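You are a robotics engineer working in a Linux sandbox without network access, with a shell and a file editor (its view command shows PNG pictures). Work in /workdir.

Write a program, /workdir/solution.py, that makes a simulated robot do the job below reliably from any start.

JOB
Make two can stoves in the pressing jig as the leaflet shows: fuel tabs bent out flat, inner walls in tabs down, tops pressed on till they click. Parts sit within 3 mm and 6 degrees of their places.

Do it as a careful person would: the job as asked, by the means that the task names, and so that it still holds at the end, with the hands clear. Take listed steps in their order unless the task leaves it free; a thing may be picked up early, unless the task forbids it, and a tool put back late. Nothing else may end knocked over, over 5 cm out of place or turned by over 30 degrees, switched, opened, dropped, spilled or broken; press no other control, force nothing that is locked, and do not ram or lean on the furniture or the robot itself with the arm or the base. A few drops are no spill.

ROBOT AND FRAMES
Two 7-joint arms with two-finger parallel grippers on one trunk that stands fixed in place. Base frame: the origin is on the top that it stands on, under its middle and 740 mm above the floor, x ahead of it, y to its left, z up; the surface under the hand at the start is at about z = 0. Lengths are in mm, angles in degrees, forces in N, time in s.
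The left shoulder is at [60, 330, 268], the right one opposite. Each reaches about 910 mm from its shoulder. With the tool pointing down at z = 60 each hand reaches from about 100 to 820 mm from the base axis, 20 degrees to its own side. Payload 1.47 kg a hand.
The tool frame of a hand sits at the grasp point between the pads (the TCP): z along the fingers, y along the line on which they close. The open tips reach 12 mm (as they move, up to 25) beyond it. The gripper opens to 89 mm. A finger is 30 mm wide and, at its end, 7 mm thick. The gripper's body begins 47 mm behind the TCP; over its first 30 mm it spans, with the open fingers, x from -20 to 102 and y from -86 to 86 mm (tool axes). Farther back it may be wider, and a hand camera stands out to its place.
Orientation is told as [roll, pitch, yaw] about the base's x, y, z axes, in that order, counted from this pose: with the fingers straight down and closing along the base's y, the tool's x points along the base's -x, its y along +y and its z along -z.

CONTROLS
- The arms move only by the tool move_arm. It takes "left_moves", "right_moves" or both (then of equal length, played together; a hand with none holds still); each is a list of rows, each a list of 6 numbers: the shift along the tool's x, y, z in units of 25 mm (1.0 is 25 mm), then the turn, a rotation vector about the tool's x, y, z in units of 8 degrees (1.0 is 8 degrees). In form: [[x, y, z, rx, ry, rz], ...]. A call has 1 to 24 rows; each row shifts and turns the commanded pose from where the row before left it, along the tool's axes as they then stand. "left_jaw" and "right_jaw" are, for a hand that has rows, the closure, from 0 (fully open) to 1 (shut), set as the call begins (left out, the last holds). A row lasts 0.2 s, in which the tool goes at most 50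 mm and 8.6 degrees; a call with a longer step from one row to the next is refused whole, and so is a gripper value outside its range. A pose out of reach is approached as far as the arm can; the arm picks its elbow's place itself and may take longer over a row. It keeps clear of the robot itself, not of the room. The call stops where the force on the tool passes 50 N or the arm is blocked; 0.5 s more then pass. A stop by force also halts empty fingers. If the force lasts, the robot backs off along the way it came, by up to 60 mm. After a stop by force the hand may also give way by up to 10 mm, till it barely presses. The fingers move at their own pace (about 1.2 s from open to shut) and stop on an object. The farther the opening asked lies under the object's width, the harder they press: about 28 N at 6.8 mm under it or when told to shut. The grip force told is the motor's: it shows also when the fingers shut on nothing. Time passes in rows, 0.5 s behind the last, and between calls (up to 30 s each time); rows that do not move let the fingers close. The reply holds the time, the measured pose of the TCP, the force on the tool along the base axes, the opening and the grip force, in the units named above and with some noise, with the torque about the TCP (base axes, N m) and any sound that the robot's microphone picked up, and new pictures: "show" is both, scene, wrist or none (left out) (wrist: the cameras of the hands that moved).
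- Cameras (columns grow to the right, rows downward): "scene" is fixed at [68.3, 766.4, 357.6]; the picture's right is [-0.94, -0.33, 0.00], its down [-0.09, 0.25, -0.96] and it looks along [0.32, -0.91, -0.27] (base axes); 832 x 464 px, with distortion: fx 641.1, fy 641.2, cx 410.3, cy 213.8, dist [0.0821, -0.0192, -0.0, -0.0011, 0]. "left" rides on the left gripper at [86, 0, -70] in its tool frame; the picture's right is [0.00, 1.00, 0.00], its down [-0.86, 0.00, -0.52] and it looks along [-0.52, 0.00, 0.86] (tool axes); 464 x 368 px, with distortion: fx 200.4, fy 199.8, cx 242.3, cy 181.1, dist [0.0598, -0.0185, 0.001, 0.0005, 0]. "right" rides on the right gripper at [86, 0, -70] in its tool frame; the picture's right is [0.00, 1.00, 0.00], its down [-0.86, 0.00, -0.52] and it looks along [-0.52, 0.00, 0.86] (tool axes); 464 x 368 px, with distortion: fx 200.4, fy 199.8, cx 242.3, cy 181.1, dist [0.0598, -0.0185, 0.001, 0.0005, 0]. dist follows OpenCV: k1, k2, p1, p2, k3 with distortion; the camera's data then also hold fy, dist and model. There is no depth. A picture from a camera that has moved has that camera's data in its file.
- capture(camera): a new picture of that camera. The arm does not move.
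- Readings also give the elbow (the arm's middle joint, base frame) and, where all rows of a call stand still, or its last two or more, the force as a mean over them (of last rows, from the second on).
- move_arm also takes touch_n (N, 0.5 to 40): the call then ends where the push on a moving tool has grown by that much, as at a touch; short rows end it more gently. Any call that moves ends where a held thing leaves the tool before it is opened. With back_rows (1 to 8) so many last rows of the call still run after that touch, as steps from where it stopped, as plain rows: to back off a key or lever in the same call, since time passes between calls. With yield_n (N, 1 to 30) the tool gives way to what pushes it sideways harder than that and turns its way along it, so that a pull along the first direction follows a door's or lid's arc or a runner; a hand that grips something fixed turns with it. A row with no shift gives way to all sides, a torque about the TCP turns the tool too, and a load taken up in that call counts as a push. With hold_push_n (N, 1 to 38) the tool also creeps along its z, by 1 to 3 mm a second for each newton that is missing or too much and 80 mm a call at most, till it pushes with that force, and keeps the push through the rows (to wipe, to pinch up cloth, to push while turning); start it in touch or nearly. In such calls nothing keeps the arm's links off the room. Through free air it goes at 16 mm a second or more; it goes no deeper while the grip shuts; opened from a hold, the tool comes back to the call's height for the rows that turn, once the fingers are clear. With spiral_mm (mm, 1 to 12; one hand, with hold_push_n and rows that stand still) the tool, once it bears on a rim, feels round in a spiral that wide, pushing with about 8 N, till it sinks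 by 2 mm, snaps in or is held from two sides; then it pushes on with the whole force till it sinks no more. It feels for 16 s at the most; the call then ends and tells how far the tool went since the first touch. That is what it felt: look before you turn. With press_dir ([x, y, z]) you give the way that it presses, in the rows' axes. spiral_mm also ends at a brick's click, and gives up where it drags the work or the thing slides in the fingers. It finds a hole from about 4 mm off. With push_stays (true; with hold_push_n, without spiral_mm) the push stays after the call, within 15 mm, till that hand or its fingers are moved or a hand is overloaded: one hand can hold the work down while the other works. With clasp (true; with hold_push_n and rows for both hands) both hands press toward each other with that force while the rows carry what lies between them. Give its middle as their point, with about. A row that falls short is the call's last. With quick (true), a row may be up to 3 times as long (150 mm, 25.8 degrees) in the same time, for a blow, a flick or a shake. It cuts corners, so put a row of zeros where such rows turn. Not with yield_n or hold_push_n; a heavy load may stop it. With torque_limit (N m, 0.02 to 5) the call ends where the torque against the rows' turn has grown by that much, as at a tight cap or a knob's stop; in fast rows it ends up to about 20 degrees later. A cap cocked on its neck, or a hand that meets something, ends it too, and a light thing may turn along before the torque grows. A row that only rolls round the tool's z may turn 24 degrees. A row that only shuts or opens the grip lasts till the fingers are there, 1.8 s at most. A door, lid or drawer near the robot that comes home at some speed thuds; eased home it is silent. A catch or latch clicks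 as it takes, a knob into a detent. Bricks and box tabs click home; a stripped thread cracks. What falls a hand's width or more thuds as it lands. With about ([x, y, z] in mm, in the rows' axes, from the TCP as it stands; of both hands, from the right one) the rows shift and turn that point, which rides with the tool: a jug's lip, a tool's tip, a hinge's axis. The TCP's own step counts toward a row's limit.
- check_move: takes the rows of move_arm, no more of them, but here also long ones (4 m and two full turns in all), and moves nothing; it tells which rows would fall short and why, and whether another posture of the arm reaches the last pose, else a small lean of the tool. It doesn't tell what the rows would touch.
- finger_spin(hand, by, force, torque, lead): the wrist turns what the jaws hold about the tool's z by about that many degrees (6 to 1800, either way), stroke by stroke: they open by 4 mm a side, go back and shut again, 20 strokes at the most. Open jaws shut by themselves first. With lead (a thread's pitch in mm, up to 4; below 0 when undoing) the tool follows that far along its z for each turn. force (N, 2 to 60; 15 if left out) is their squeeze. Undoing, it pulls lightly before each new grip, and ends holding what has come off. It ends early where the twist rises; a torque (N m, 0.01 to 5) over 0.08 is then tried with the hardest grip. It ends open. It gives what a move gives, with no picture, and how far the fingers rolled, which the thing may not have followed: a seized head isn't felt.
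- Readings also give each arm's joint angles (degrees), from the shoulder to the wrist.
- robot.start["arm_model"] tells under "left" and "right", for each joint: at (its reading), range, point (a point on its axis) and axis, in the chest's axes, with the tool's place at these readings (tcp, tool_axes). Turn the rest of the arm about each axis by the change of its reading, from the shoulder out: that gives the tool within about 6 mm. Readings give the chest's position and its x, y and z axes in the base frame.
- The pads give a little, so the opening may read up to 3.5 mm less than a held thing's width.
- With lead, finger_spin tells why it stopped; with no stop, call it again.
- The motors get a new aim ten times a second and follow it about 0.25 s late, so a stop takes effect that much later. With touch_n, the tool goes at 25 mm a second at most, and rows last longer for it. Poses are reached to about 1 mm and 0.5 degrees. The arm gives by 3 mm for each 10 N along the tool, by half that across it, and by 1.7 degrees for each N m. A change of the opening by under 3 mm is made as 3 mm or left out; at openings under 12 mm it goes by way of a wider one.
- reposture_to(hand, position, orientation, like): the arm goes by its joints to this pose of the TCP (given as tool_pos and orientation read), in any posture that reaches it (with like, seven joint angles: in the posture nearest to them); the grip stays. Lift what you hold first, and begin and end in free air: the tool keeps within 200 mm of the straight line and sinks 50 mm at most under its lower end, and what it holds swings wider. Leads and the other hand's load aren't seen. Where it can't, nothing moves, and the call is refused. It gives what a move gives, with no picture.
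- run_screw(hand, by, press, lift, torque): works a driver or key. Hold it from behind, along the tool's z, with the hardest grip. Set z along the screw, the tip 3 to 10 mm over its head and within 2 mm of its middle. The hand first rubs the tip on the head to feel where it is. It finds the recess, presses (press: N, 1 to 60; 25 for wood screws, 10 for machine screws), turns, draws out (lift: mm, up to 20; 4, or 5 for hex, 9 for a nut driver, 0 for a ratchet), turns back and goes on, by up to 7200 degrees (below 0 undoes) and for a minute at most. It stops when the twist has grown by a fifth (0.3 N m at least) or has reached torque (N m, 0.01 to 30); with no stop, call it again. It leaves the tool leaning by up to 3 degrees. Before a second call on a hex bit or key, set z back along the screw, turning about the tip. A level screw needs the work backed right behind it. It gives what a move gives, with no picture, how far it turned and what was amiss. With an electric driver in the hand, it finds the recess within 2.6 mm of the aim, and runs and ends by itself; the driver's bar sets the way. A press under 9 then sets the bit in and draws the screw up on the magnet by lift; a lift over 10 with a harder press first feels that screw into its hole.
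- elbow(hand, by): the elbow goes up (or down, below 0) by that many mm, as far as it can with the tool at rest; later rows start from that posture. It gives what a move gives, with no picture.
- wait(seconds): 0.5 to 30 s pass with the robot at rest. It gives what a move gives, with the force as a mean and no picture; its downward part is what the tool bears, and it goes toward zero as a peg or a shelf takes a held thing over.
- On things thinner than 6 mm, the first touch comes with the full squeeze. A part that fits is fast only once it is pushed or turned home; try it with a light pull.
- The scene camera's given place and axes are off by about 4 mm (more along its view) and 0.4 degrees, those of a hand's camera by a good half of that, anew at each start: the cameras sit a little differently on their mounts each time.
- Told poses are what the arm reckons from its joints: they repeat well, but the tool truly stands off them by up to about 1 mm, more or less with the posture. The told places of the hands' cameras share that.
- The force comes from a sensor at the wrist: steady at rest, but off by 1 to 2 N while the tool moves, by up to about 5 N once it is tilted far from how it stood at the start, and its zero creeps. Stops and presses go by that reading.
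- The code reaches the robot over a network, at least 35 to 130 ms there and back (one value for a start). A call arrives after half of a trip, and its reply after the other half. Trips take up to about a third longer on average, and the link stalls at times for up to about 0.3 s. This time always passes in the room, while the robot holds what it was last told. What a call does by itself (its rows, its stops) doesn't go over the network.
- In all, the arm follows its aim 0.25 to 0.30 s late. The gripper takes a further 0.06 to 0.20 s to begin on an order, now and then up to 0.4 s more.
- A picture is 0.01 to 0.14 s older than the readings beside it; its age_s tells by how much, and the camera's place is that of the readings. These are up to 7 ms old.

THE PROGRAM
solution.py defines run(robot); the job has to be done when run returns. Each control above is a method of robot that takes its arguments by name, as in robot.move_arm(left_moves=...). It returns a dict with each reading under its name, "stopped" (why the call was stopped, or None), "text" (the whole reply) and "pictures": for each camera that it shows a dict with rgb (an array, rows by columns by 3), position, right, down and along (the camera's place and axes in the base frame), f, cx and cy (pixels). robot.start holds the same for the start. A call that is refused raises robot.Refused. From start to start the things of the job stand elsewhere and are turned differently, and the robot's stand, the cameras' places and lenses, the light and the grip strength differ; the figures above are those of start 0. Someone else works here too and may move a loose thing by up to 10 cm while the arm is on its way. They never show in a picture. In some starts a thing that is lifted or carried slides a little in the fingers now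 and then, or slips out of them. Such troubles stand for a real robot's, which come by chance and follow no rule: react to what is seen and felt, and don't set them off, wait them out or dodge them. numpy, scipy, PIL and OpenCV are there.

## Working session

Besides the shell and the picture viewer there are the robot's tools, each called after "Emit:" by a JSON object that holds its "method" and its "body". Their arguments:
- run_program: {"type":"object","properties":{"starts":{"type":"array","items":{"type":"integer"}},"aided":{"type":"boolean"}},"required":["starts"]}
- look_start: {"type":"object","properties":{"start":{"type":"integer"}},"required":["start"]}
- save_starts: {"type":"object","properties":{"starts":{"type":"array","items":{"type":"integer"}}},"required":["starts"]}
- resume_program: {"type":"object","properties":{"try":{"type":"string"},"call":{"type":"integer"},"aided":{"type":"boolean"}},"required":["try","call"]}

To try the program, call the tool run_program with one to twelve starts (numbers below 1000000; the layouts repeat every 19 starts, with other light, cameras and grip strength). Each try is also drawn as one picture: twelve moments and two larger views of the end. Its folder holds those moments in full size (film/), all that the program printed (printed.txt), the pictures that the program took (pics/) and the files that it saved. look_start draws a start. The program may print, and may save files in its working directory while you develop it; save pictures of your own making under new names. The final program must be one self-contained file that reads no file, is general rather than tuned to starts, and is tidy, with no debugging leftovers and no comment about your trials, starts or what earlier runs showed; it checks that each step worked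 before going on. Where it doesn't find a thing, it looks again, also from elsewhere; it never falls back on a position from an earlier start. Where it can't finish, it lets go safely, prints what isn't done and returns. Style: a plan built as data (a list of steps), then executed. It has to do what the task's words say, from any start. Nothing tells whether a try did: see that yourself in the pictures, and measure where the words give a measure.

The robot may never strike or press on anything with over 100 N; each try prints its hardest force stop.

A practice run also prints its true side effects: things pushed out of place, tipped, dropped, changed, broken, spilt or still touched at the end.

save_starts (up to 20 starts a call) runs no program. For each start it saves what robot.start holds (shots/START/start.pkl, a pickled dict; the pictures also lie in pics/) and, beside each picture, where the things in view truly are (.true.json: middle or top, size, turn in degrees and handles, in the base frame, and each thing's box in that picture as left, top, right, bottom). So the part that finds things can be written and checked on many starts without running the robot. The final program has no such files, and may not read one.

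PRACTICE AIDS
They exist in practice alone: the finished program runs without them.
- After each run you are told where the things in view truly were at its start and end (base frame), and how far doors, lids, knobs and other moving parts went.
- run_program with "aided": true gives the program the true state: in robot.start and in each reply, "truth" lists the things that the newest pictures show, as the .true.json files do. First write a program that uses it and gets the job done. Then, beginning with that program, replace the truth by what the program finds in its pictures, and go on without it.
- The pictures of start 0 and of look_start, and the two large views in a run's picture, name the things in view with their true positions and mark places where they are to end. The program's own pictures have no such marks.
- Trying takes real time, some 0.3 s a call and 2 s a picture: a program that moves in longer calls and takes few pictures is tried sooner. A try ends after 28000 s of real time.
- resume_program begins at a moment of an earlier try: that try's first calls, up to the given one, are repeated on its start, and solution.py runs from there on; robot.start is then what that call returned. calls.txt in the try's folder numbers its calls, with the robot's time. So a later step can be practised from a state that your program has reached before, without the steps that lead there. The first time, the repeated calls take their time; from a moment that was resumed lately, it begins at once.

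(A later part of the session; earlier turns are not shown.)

```bash
cd /workdir/dev; cat src/g_steps.py src/e_cell.py
```

```text
def survey_table(cell):
    def missing():
        return [f"{colour} {kind}" for colour in COLOURS for kind in SHAPES if (colour, kind) not in cell.parts]

    if cell.jig_in_doubt:
        cell.find_jig()
    for thorough in (False, False, True):
        if missing():
            cell.search_table(missing, thorough)
    if missing():
        raise Trouble("not found: " + ", ".join(missing()))
    for part in cell.parts.values():
        part.fresh = False


def is_seated(cell, part, lean=5.0, proud=2.5):
    off = part.middle - cell.seat(part)
    return np.linalg.norm(off[:2]) < 3 and -3 < off[2] < proud and angle_between(part.crown, UP) < lean


def bring_to_seat(cell, arm, above, inside, force):
    """Lowers the held part from one height over its seat to another. Where it catches on a rim, it tries beside."""
    part = arm.held
    carry_over(cell, arm, cell.seat(part), above + 35)
    for offset in [*np.zeros((2, 3)), *1.4 * heading(np.arange(0, 360, 60)), *2.7 * heading(np.arange(30, 360, 60))]:
        check_aim(cell, arm)
        hold_over(arm, cell.seat(part) + offset + (above + 15) * UP)
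        hold_over(arm, cell.seat(part) + offset + above * UP)
        if not lower_part(arm, SEAT_Z[part.kind] + inside, force, 1.2):
            return
        arm.move(arm.aim[0] + (SEAT_Z[part.kind] + above + 35 - part.middle[2]) * UP, step=10, rest=2)
    raise Trouble(f"the {part} does not go into its place")


def confirm(cell, part, lean=5.0, proud=2.5):
    if not cell.measure(part) or not is_seated(cell, part, lean, proud):
        raise Trouble(f"the {part} does not sit in its place")


def seat_bottom(cell, colour):
    bottom = stand(cell, colour, "bottom")
    if not is_seated(cell, bottom, 8, 4):
        arm = take_from_above(cell, bottom, (13, 9.5, 6.5))
        bring_to_seat(cell, arm, 14, 5, 4.0)
        lower_part(arm, SEAT_Z["bottom"] - 5, 3.0, 1.0)
        release(arm)
        confirm(cell, bottom, 8, 4)
    if not is_seated(cell, bottom, 1.8):
        press(cell, bottom.middle - (bottom.shape.height / 2 - DOME_HEIGHT) * UP, 4, drag=4.5 * unit(level(bottom.axis)))
        confirm(cell, bottom)


def turn_wall_over(cell, colour):
    stand(cell, colour, "wall").fresh = True


def bend_next_tab(cell, wall):
    """Takes the wall with a finger in line with the tab, bends the tab on an edge of the jig and sets the wall down.

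    If the wall has slid too far in the fingers, it is set down unbent, to be taken afresh.
    """
    def suits(arm, p, R):
        hold = ((wall.middle - p)[:, None] @ R)[:, 0], np.swapaxes(R, 1, 2) @ wall.axes
        return np.max([Edge.of(cell.jig, side).worth(cell, arm, wall, hold) for side in (-1, 1)], 0)

    if np.linalg.norm(cell.creep) > MOST_CREEP:
        raise Trouble("more bending would push the board out of its place")
    arm = take_from_above(cell, wall, (BENDING_DEPTH,), at_tab=True, later=suits)
    hold = wall.in_tool[0][None], wall.in_tool[1][None]
    side = max((-1, 1), key=lambda side: Edge.of(cell.jig, side).worth(cell, arm, wall, hold)[0])
    for _ in range(3):
        arm.go(*Edge.of(cell.jig, side).tool_pose(arm, 3, 45, OPENING_LEAN))
        check_aim(cell, arm)
        if abs(arm.hold_depth() - BENDING_DEPTH) > 5.5 or abs(wall.in_tool[0][0]) > 7:
            return set_down(cell, arm)
        edge = Edge.of(cell.jig, side)
        flat = flatten_tab(arm, edge, open_tab(arm, edge))
        arm.move(arm.aim[0] + 30 * UP, step=10)
        if flat:
            wall.flat_tabs += 1
            return set_down(cell, arm)
    raise Trouble(f"a tab of the {wall} does not go flat")


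def bend_tabs(cell, colour, count):
    """Sees to it that so many of the wall's tabs are flat. A wall that got lost half done has all done again."""
    for _ in range(8):
        wall = stand(cell, colour, "wall")
        if wall.flat_tabs >= count:
            wall.fresh = True
            return wall
        bend_next_tab(cell, wall)
    raise Trouble(f"the tabs of the {wall} are not all flat")


def insert_wall(cell, colour):
    if not cell.in_stove(cell.parts[colour, "wall"]):
        seat_bottom(cell, colour)
    wall = bend_tabs(cell, colour, 3)
    if not is_seated(cell, wall):
        arm = take_from_above(cell, wall, (9, 6))
        bring_to_seat(cell, arm, 25, 15, 1.5)
        lower_part(arm, SEAT_Z["wall"] + 6, 1.5, 2.5)
        lower_part(arm, SEAT_Z["wall"] - 4, 2.0, 1.2)
        release(arm)
        wall.middle = cell.seat(wall)
        confirm(cell, wall)


def put_top_on(cell, colour):
    if not cell.in_stove(cell.parts[colour, "top"]):
        insert_wall(cell, colour)
    top = stand(cell, colour, "top")
    cell.clicks = 0
    if not is_seated(cell, top, 10, 10):
        arm = take_from_above(cell, top, (22,))
        bring_to_seat(cell, arm, 21, 12, 3.0)
        lower_part(arm, SEAT_Z["top"] + 5, 4.0, 1.2)
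        release(arm)
        top.middle = cell.seat(top) + 2 * UP
        confirm(cell, top, 10, 10)
    top.fresh = True


def press_top(cell, colour):
    top = cell.parts[colour, "top"]
    if not top.fresh and not cell.clicks:
        put_top_on(cell, colour)
    top.fresh = False
    push = press(cell, top.middle + (top.shape.height / 2 - LID_DEPTH) * UP, 42, lambda: cell.clicks)
    if not cell.clicks:
        raise Trouble(f"the {top} did not click under {push:.0f} N")
    confirm(cell, top)


def park_hands(cell):
    for arm in cell.arms:
        arm.park()


PLAN = [("find the jig and the parts", survey_table)]
PLAN += [(f"seat the {colour} bottom in its well", seat_bottom, colour) for colour in COLOURS]
for colour in COLOURS:
    PLAN += [(f"turn the {colour} wall tabs down", turn_wall_over, colour)]
    PLAN += [(f"bend tab {number} of the {colour} wall flat", bend_tabs, colour, number) for number in (1, 2, 3)]
PLAN += [(f"put the {colour} wall into its bottom", insert_wall, colour) for colour in COLOURS]
for colour in COLOURS:
    PLAN += [(f"put the {colour} top on", put_top_on, colour), (f"press the {colour} top till it clicks", press_top, colour)]


def free_hands(cell):
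    """Lifts both hands clear, and puts on the board what they hold."""
    for arm in cell.arms:
        arm.aim = arm.pose()
        arm.rise()
    for arm in cell.arms:
        if arm.held:
            set_down(cell, arm)


def carry_out(cell, words, step, *arguments):
    """Tries a step a few times, after each trouble with freed hands. Tells whether it worked."""
    for attempt in range(ATTEMPTS):
        try:
            if attempt or any(arm.held for arm in cell.arms):
                free_hands(cell)
            if cell.jig_in_doubt and cell.parts:
                cell.find_jig()
            if cell.parts_in_doubt:
                cell.look_again()
            step(cell, *arguments)
            return True
        except Trouble as trouble:
            print(f"Trouble at '{words}': {trouble}")
    return False


def run(robot):
    cell = Cell(robot)
    for index, entry in enumerate(PLAN):
        if not carry_out(cell, *entry):
            print("Not done:", "; ".join(words for words, *_ in PLAN[index:]))
            break
    carry_out(cell, "take the hands clear", park_hands)
class Cell:
    """The robot, and what it knows of the jig and the parts."""

    def __init__(self, robot):
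        self.robot, self.readings = robot, robot.start
        self.arms = [Arm(self, "left"), Arm(self, "right")]
        self.jig, self.parts, self.creep = None, {}, np.zeros(3)
        self.jig_in_doubt, self.parts_in_doubt = True, False
        self.clicks = self.surveys = 0
        self.random = np.random.default_rng(0)

    def call(self, control, **arguments):
        try:
            reply = getattr(self.robot, control)(**arguments)
        except self.robot.Refused as refusal:
            raise NoWay(f"the robot refused a move: {refusal}") from refusal
        if "left_tool_pos" in reply:
            self.readings = reply
        self.parts_in_doubt |= bool(reply.get("stopped"))
        self.clicks += any(sound in str(reply.get("heard")) for sound in ("snap", "click"))
        for arm in self.arms:
            if arm.held:
                arm.follow_hold()
        return reply

    def other(self, arm):
        return self.arms[arm is self.arms[0]]

    def make_way(self, arm):
        if not self.other(arm).held:
            self.other(arm).park()

    def distance(self, points, arm=None, without=None):
        """How far points are from everything known, save the given arm and part."""
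        gaps = [cylinder_distance(points, np.array([x, y, 0]), UP, radius, height) for x, y, radius, height in COLUMNS]
        if arm:
            p, R = self.other(arm).pose()
            gaps.append(cylinder_distance(points, p + 25 * R[:, 2], -R[:, 2], 105, 300))
        held = [hand.held for hand in self.arms]
        gaps += [part.distance(points) for part in self.parts.values() if not (part is without or part in held or part.lost)]
        if self.jig is None:
            return np.minimum(np.min(gaps, 0), points[..., 2] - 60)
        local = self.jig.local(points)
        gaps += [points[..., 2], TABLE_HALF - np.abs(points[..., 1] - self.jig.middle[1]),
                 box_distance(local, [*np.negative(BOARD_HALF), -9], [*BOARD_HALF, BOARD_Z]),
                 box_distance(local, [*np.negative(JIG_HALF), -9], [*JIG_HALF, JIG_Z]),
                 box_distance(local, [RAIL_X, -BOARD_HALF[1], -9], [*BOARD_HALF, RAIL_Z]),
                 np.maximum((LEAFLET_X + LEAFLET_SLOPE * local[..., 2] - local[..., 0]) / np.hypot(1, LEAFLET_SLOPE),
                            local[..., 2] - LEAFLET_Z)]
        gaps += [cylinder_distance(local, np.array([POST_X, y, 0]), UP, POST_RADIUS, POST_Z) for y in (-POST_Y, POST_Y)]
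        return np.min(gaps, 0)

    def room(self, arm, p, R, outline, without=None):
        """How much room a hand with this outline has in each of these poses."""
        return self.distance(p[:, None] + outline @ np.swapaxes(R, 1, 2), arm, without).min(1)

    def free_spots(self, arm):
        """Places on the board with room all round, in this arm's easy reach and clear of the jig. The best first."""
        x, y = grid(np.arange(-110, 111, 10), np.arange(-330, 331, 10))
        spots = self.jig.point(x, y, BOARD_Z)
        ring = np.vstack([radius * heading(np.arange(0, 360, 30)) for radius in (0, 25, 50, 62)]) + 18 * UP
        blocked = np.maximum(17 - self.distance(spots[:, None] + ring), 0).sum(1)
        reach = np.linalg.norm((spots - arm.chain.points[0])[:, :2], axis=1)
        cost = blocked + np.maximum(np.abs(reach - 400) - 90, 0) / 4 + np.abs(spots[:, 1]) / 25 + 100 * (np.abs(y) < 150)
        for _ in range(6):
            best = spots[np.argmin(cost)]
            cost[np.linalg.norm(spots - best, axis=1) < 45] = np.inf
            yield best

    def survey(self):
        """Pictures from above, from other places than the last time. Till the jig is known, of the table's middle only."""
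        self.surveys += 1
        places, views = SURVEY_PLACES[self.surveys % 2], []
        places, middle = (places, self.jig.middle[1]) if self.jig else (places[1:], 0)
        for arm in self.arms:
            own, R = [], tool_axes(90 * arm.side, 15)
            for x, y in places:
                with suppress(NoWay):
                    arm.go(np.array([x, middle + y * arm.side, 340]) - R @ CAMERA_IN_TOOL, R)
                    own.append(arm.picture())
            if not own:
                raise Trouble(f"the {arm.name} camera does not get over the table")
            arm.wood_tint = np.median(np.vstack([view.tint[view.clear > 0] for view in own]), 0)
            views += own
        return views

    def find_jig(self):
        """Finds the jig in a survey, and calibrates both hand cameras on its outline."""
        self.note_jig(Jig.search(self.survey()))
        if self.jig is None:
            raise Trouble("the jig is not in sight")
        for arm in self.arms[::-1]:
            own = arm.look_at(self.jig.point(0, 0, JIG_Z), 4, 185, all_round=True)
            if len(own) < 3 or not self.refit_jig(own, (12, 8, 5, 3, 2, 2, 2), 10, calibrate=True):
                raise Trouble("the jig's outline does not fit the pictures")
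        self.jig_in_doubt = False

    def refit_jig(self, views, *settings, **options):
        return self.note_jig(self.jig.fitted([view.without(self.parts.values()) for view in views], *settings, **options))

    def note_jig(self, jig):
        """Notes the jig's new place, if it was made out. What stands on the board goes along."""
        if jig and self.jig:
            for part in self.parts.values():
                local = self.jig.local(part.middle)
                if np.all(np.abs(local[:2]) < BOARD_HALF):
                    part.middle = jig.point(*local)
            self.creep += (jig.middle - self.jig.middle) * (not self.jig_in_doubt)
        self.jig = jig or self.jig
        return jig is not None

    def close_ups(self, place, count=3):
        """Pictures of a place from the hand that gets at it best, or else from the other one."""
        def fitness(arm):
            return min(len(arm.viewpoints(place, 135).p), 70) + arm.side * place[1] / 10 + 30 * (not arm.parked())

        views = []
        for arm in sorted(self.arms, key=fitness, reverse=True):
            if len(views) < 2:
                views += arm.look_at(place, count - len(views))
        if len(views) < 2:
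            raise Trouble("no camera gets a good view of a place")
        return views

    def seat(self, part):
        return level(self.jig.well(part.colour), SEAT_Z[part.kind])

    def in_stove(self, part):
        return np.linalg.norm((part.middle - self.seat(part))[:2]) < 12

    def recognise(self, place):
        """Looks closely at a place, and notes the part that is there, if any."""
        on_jig = np.all(np.abs(self.jig.local(place)[:2]) < JIG_HALF)
        views = self.close_ups(level(place, 50) if on_jig else place)
        for attitudes in ([UP], [-UP, *heading(np.arange(0, 360, 45))]):
            guesses = [Part(kind, None, level(place, ground + 19), frame(axis, EX + 0.3 * EY))
                       for kind in SHAPES for axis in attitudes for ground in ((WELL_Z, JIG_Z) if on_jig else (7,))]
            matches = [guess.search(views) for guess in guesses]
            seen = guesses[int(np.argmax(matches))]
            seen.colour, seen.fresh = seen.paint(views), True
            if max(matches) > LEAST_MATCH and seen.refit(views) > LEAST_OUTLINE:
                return self.note_part(seen, views)
        return None

    def note_part(self, seen, views):
        """Notes a sighting, unless a known part is in that place, or this part proves to be still elsewhere."""
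        part = self.parts.get((seen.colour, seen.kind), seen)
        if any(not other.lost and np.linalg.norm(other.middle - seen.middle) < 11 for other in self.parts.values()):
            return None
        if part is not seen and not part.lost and self.measure(part):
            return None
        part.middle, part.axes, part.lost, part.failed_grips = seen.middle, seen.axes, False, ()
        part.flat_tabs = 3 if part.flat_tabs == 3 else 0
        part.stand_straight(views)
        if part.shape.tube:
            part.find_tabs(views)
        return self.parts.setdefault((part.colour, part.kind), part)

    def search_table(self, missing, thorough):
        """Surveys the table, and looks at likely places while anything is missing: if thorough, at known ones too."""
        for place in likely_places(self.survey(), self.jig):
            known = any(not part.lost and np.linalg.norm((part.middle - place)[:2]) < 34 for part in self.parts.values())
            if missing() and (thorough or not known):
                self.recognise(place)

    def measure(self, part):
        """Measures a part where it is expected. Tells whether it is there."""
        views = self.close_ups(part.middle + 8 * UP)
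        if np.linalg.norm((part.middle - self.jig.middle)[:2]) < 100:
            self.refit_jig(views)
        seen = replace(part)
        if self.in_stove(part):
            part.fresh = seen.refit(views, above=HIDDEN_Z[part.kind]) > LEAST_IN_STOVE[part.kind]
        else:
            alike = seen.search(views, 4, 5) > LEAST_MATCH and seen.paint(views) == part.colour
            part.fresh = alike and seen.refit(views) > LEAST_OUTLINE
            seen.stand_straight(views)
            if seen.shape.tube:
                seen.find_tabs(views, part.axes)
        if part.fresh:
            part.middle, part.axes, part.lettering = seen.middle, seen.axes, seen.lettering
        return part.fresh

    def find(self, colour, kind):
        """A part with its present pose, wherever it has got to: also down in its stove."""
        part = self.parts[colour, kind]
        part.lost = part.lost or not (part.fresh or self.measure(part))
        for thorough in (False, False, True):
            if part.lost:
                self.search_table(lambda: part.lost, thorough)
            if part.lost:
                part.middle, part.axes = self.seat(part), swing(part.crown, UP) @ part.axes
                part.lost = not self.measure(part)
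        if part.lost:
            raise Trouble(f"the {part} is not to be found")
        part.fresh = False
        return part

    def look_again(self):
        """Finds the loose parts anew, after a hand has met something or a part has fallen."""
        try:
            for part in sorted(self.parts.values(), key=lambda part: not part.lost):
                if part.lost or not self.in_stove(part):
                    part.fresh = False
                    self.find(part.colour, part.kind)
        finally:
            self.parts_in_doubt = False
```

```bash
cd /workdir/dev; sed -n 60,90p ../runs/035_start31/log.txt | cut -c1-260; sed -n 275,296p ../runs/035_start31/calls.txt | cut -c1-300
```

```text
[253]    nudge [ 0.   0.  -1.2] at [333.4 -19.5  73.8] F [-0.   0.1 -0.1] M [-30.  10. -10.] [333.4 -19.5  51.9]
[254]    nudge [-0.   0.  -1.2] at [333.2 -19.1  72.8] F [0.1 0.  0. ] M [-10.  10. -20.] [333.2 -19.1  50.9]
[255]    nudge [ 0.   0.  -1.2] at [333.4 -19.3  71.9] F [0.  0.1 0. ] M [-30.   0. -20.] [333.4 -19.3  50. ]
[256]    nudge [ 0.   0.  -1.2] at [333.4 -19.2  70.8] F [ 0.  0. -0.] M [-30. -10. -10.] [333.4 -19.2  48.9]
[257]    nudge [ 0.   0.  -1.2] at [333.4 -19.2  69.7] F [ 0.   0.1 -0. ] M [-40.  10. -10.] [333.4 -19.2  47.8]
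[258]    nudge [ 0.   0.  -1.2] at [333.1 -19.4  67.4] F [-0.1  0.  -0. ] M [-30. -10. -10.] [333.1 -19.4  45.5]
[259]    nudge [-0.  0. -1.] at [333.7 -19.2  67. ] F [0.2 0.1 0.4] M [-40.   0. -10.] [333.6 -19.2  45.1]
[260]    nudge [ 0.  0. -1.] at [334.1 -19.4  66.3] F [0.8 0.1 1. ] M [-50.  10.   0.] [334.1 -19.4  44.4]
[261]    nudge [ 0.1  0.  -1. ] at [334.2 -19.4  66. ] F [0.4 0.4 2.5] M [-40.  30. -10.] [334.1 -19.4  44.1]
[262]    nudge [ 0.  0. -1.] at [334.4 -19.6  64.7] F [0.9 0.3 2.7] M [-20.  30. -20.] [334.3 -19.6  42.8]
[263]    nudge [ 0.2  0.  -1. ] at [334.4 -19.7  64.6] F [-0.2  1.2  5.2] M [ 30.  20. -20.] [334.3 -19.7  42.7]
[278] jig True 3 left shift [0.3 0.2] err [-0.9  1.1] yaw -0.19 [-0.2 -0.7  0. ]
[278]   refit 3 found 0.79 yellow bottom at [333.3 -18.7  43.1] tilt 3.3 | err [-0.7  1.3 -0.9] true tilt 3
[278] measure True yellow bottom at [333.3 -18.7  43.1] tilt 3.3 | err [-0.7  1.3 -0.9] true tilt 3
[285]    nudge [ 0.  0. -1.] at [333.2 -18.6  66.4] F [ 0.  -0.1  0.1] M [-30.   0.   0.] None
[286]    nudge [ 0. -0. -1.] at [333.2 -18.7  65.4] F [ 0.1 -0.1  0. ] M [-30.   0.   0.] None
[287]    nudge [ 0. -0. -1.] at [333.1 -18.6  64.3] F [ 0.  -0.1 -0. ] M [-40. -20.   0.] None
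[288]    nudge [ 0. -0. -1.] at [333.3 -18.4  64.1] F [-0.1 -0.3  1.9] M [-30.  10. -10.] None
[289]    nudge [-0. -0. -1.] at [333.3 -18.4  64. ] F [-0.7 -1.   4.8] M [-80.  20.  20.] None
[290] STOP move_arm stopped in row 3 (right hand): the force on the tool passed its limit at 50 [([333.9, -19.5, 63.2], [-0.5, 0.1, -30.2], [-0.3, -0.5, 2.9])]
[290]    nudge [ 4.4 -0.8  0. ] at [333.9 -19.5  63.2] F [-0.2 -0.8  3.1] M [-40.   0.   0.] None
[291] pressed 4.8
[304] jig True 3 right shift [ 0.4 -0.9] err [-0.5  0.2] yaw 0.04 [ 0.1 -0.5  0. ]
[304]   refit 3 found 0.68 yellow bottom at [335.3 -19.1  42.1] tilt 0.5 | err [-0.7 -0.1 -0.9] true tilt 0
[304] measure True yellow bottom at [335.3 -19.1  42.1] tilt 0.5 | err [-0.7 -0.1 -0.9] true tilt 0
[304] LOOKAGAIN
[317]   refit 3 found 0.87 green top at [299.  363.9  26.5] tilt 0.6 | err [-1.  -0.1 -0.5] true tilt 0
[317] measure True green top at [298.9 363.9  26.5] tilt 0.0 | err [-1.1 -0.1 -0.5] true tilt 0
[330]   refit 3 found 0.73 yellow top at [ 334.9 -255.1   26.2] tilt 0.4 | err [-0.1 -0.1 -0.8] true tilt 0
[330] measure True yellow top at [ 334.8 -255.    26.2] tilt 0.0 | err [-0.2 -0.  -0.8] true tilt 0
[343]   refit 3 found 0.75 green wall at [213.1 222.8  27.2] tilt 0.5 | err [-0.9  0.8  0.2] true tilt 0 az err 1 tabs [25.0, 25.0, 25.0]
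275 412.3 s move_arm
276 414.3 s reposture_to
277 415.8 s move_arm
278 415.9 s capture
279 417.0 s move_arm
280 420.1 s reposture_to
281 422.4 s reposture_to
282 423.6 s move_arm
283 425.7 s move_arm
284 428.6 s move_arm
285 429.8 s move_arm
286 431.1 s move_arm
287 432.3 s move_arm
288 433.6 s move_arm
289 434.8 s move_arm
290 435.9 s move_arm
291 437.6 s move_arm
292 439.4 s move_arm
293 441.4 s move_arm
294 444.1 s reposture_to
295 445.5 s move_arm
296 445.6 s capture
```

```bash
cd /workdir/runs; grep -H "passed its limit" 0{29,30,31,32,33,34,35}_*/log.txt | cut -c1-260; echo; grep -c "pressed [0-9]\.[0-9]$" 03[2-5]_*/log.txt | tr '\n' ' '; ls 035_start31
```

```text
030_start12/log.txt:[124] STOP move_arm stopped in row 4 (left hand): the force on the tool passed its limit at 89 N (the readings are from after the stop); the commanded pose is now the measured one [88.9, 88.9]
030_start12/log.txt:[126] STOP reposture_to stopped (left hand): the force on the tool passed its limit at 85 N (the readings are from after the stop); the commanded pose is now the measured one [90.0, 88.9]
030_start12/log.txt:[225] STOP move_arm stopped in row 5 (left hand): the force on the tool passed its limit at 77 N (the readings are from after the stop); the commanded pose is now the measured one [88.9, 88.9]
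030_start12/log.txt:[227] STOP reposture_to stopped (left hand): the force on the tool passed its limit at 93 N (the readings are from after the stop); the commanded pose is now the measured one [89.7, 88.9]
032_start17/log.txt:[446] STOP move_arm stopped in row 4 (left hand): the force on the tool passed its limit at 50 N (the readings are from after the stop); the commanded pose is now the measured one [56.8, 66.4]
032_start18/log.txt:[340] STOP move_arm stopped in row 3 (right hand): the force on the tool passed its limit at 50 N (the readings are from after the stop); the commanded pose is now the measured one [88.7, 0.0]
035_start31/log.txt:[290] STOP move_arm stopped in row 3 (right hand): the force on the tool passed its limit at 50 [([333.9, -19.5, 63.2], [-0.5, 0.1, -30.2], [-0.3, -0.5, 2.9])]

032_start10/log.txt:1 032_start11/log.txt:1 032_start12/log.txt:0 032_start13/log.txt:0 032_start14/log.txt:0 032_start15/log.txt:1 032_start16/log.txt:1 032_start17/log.txt:0 032_start18/log.txt:1 032_start2/log.txt:0 032_start7/log.txt:0 032_start9/log.txt:0 033_start0/log.txt:0 033_start1/log.txt:0 033_start10/log.txt:0 033_start12/log.txt:1 033_start13/log.txt:0 033_start16/log.txt:1 033_start17/log.txt:1 033_start3/log.txt:0 033_start4/log.txt:0 033_start5/log.txt:0 033_start6/log.txt:1 033_start8/log.txt:0 034_start1/log.txt:0 034_start11/log.txt:0 034_start2/log.txt:0 034_start4/log.txt:0 034_start6/log.txt:0 034_start7/log.txt:2 034_start8/log.txt:2 034_start9/log.txt:0 035_start0/log.txt:0 035_start10/log.txt:0 035_start13/log.txt:0 035_start3/log.txt:0 035_start31/log.txt:1 035_start33/log.txt:1 035_start34/log.txt:0 035_start37/log.txt:1 035_start4/log.txt:1 035_start5/log.txt:0 035_start7/log.txt:2 035_start8/log.txt:0 calls.txt
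film
film.png
log.txt
pics
printed.txt
solution.py
views.pkl
```

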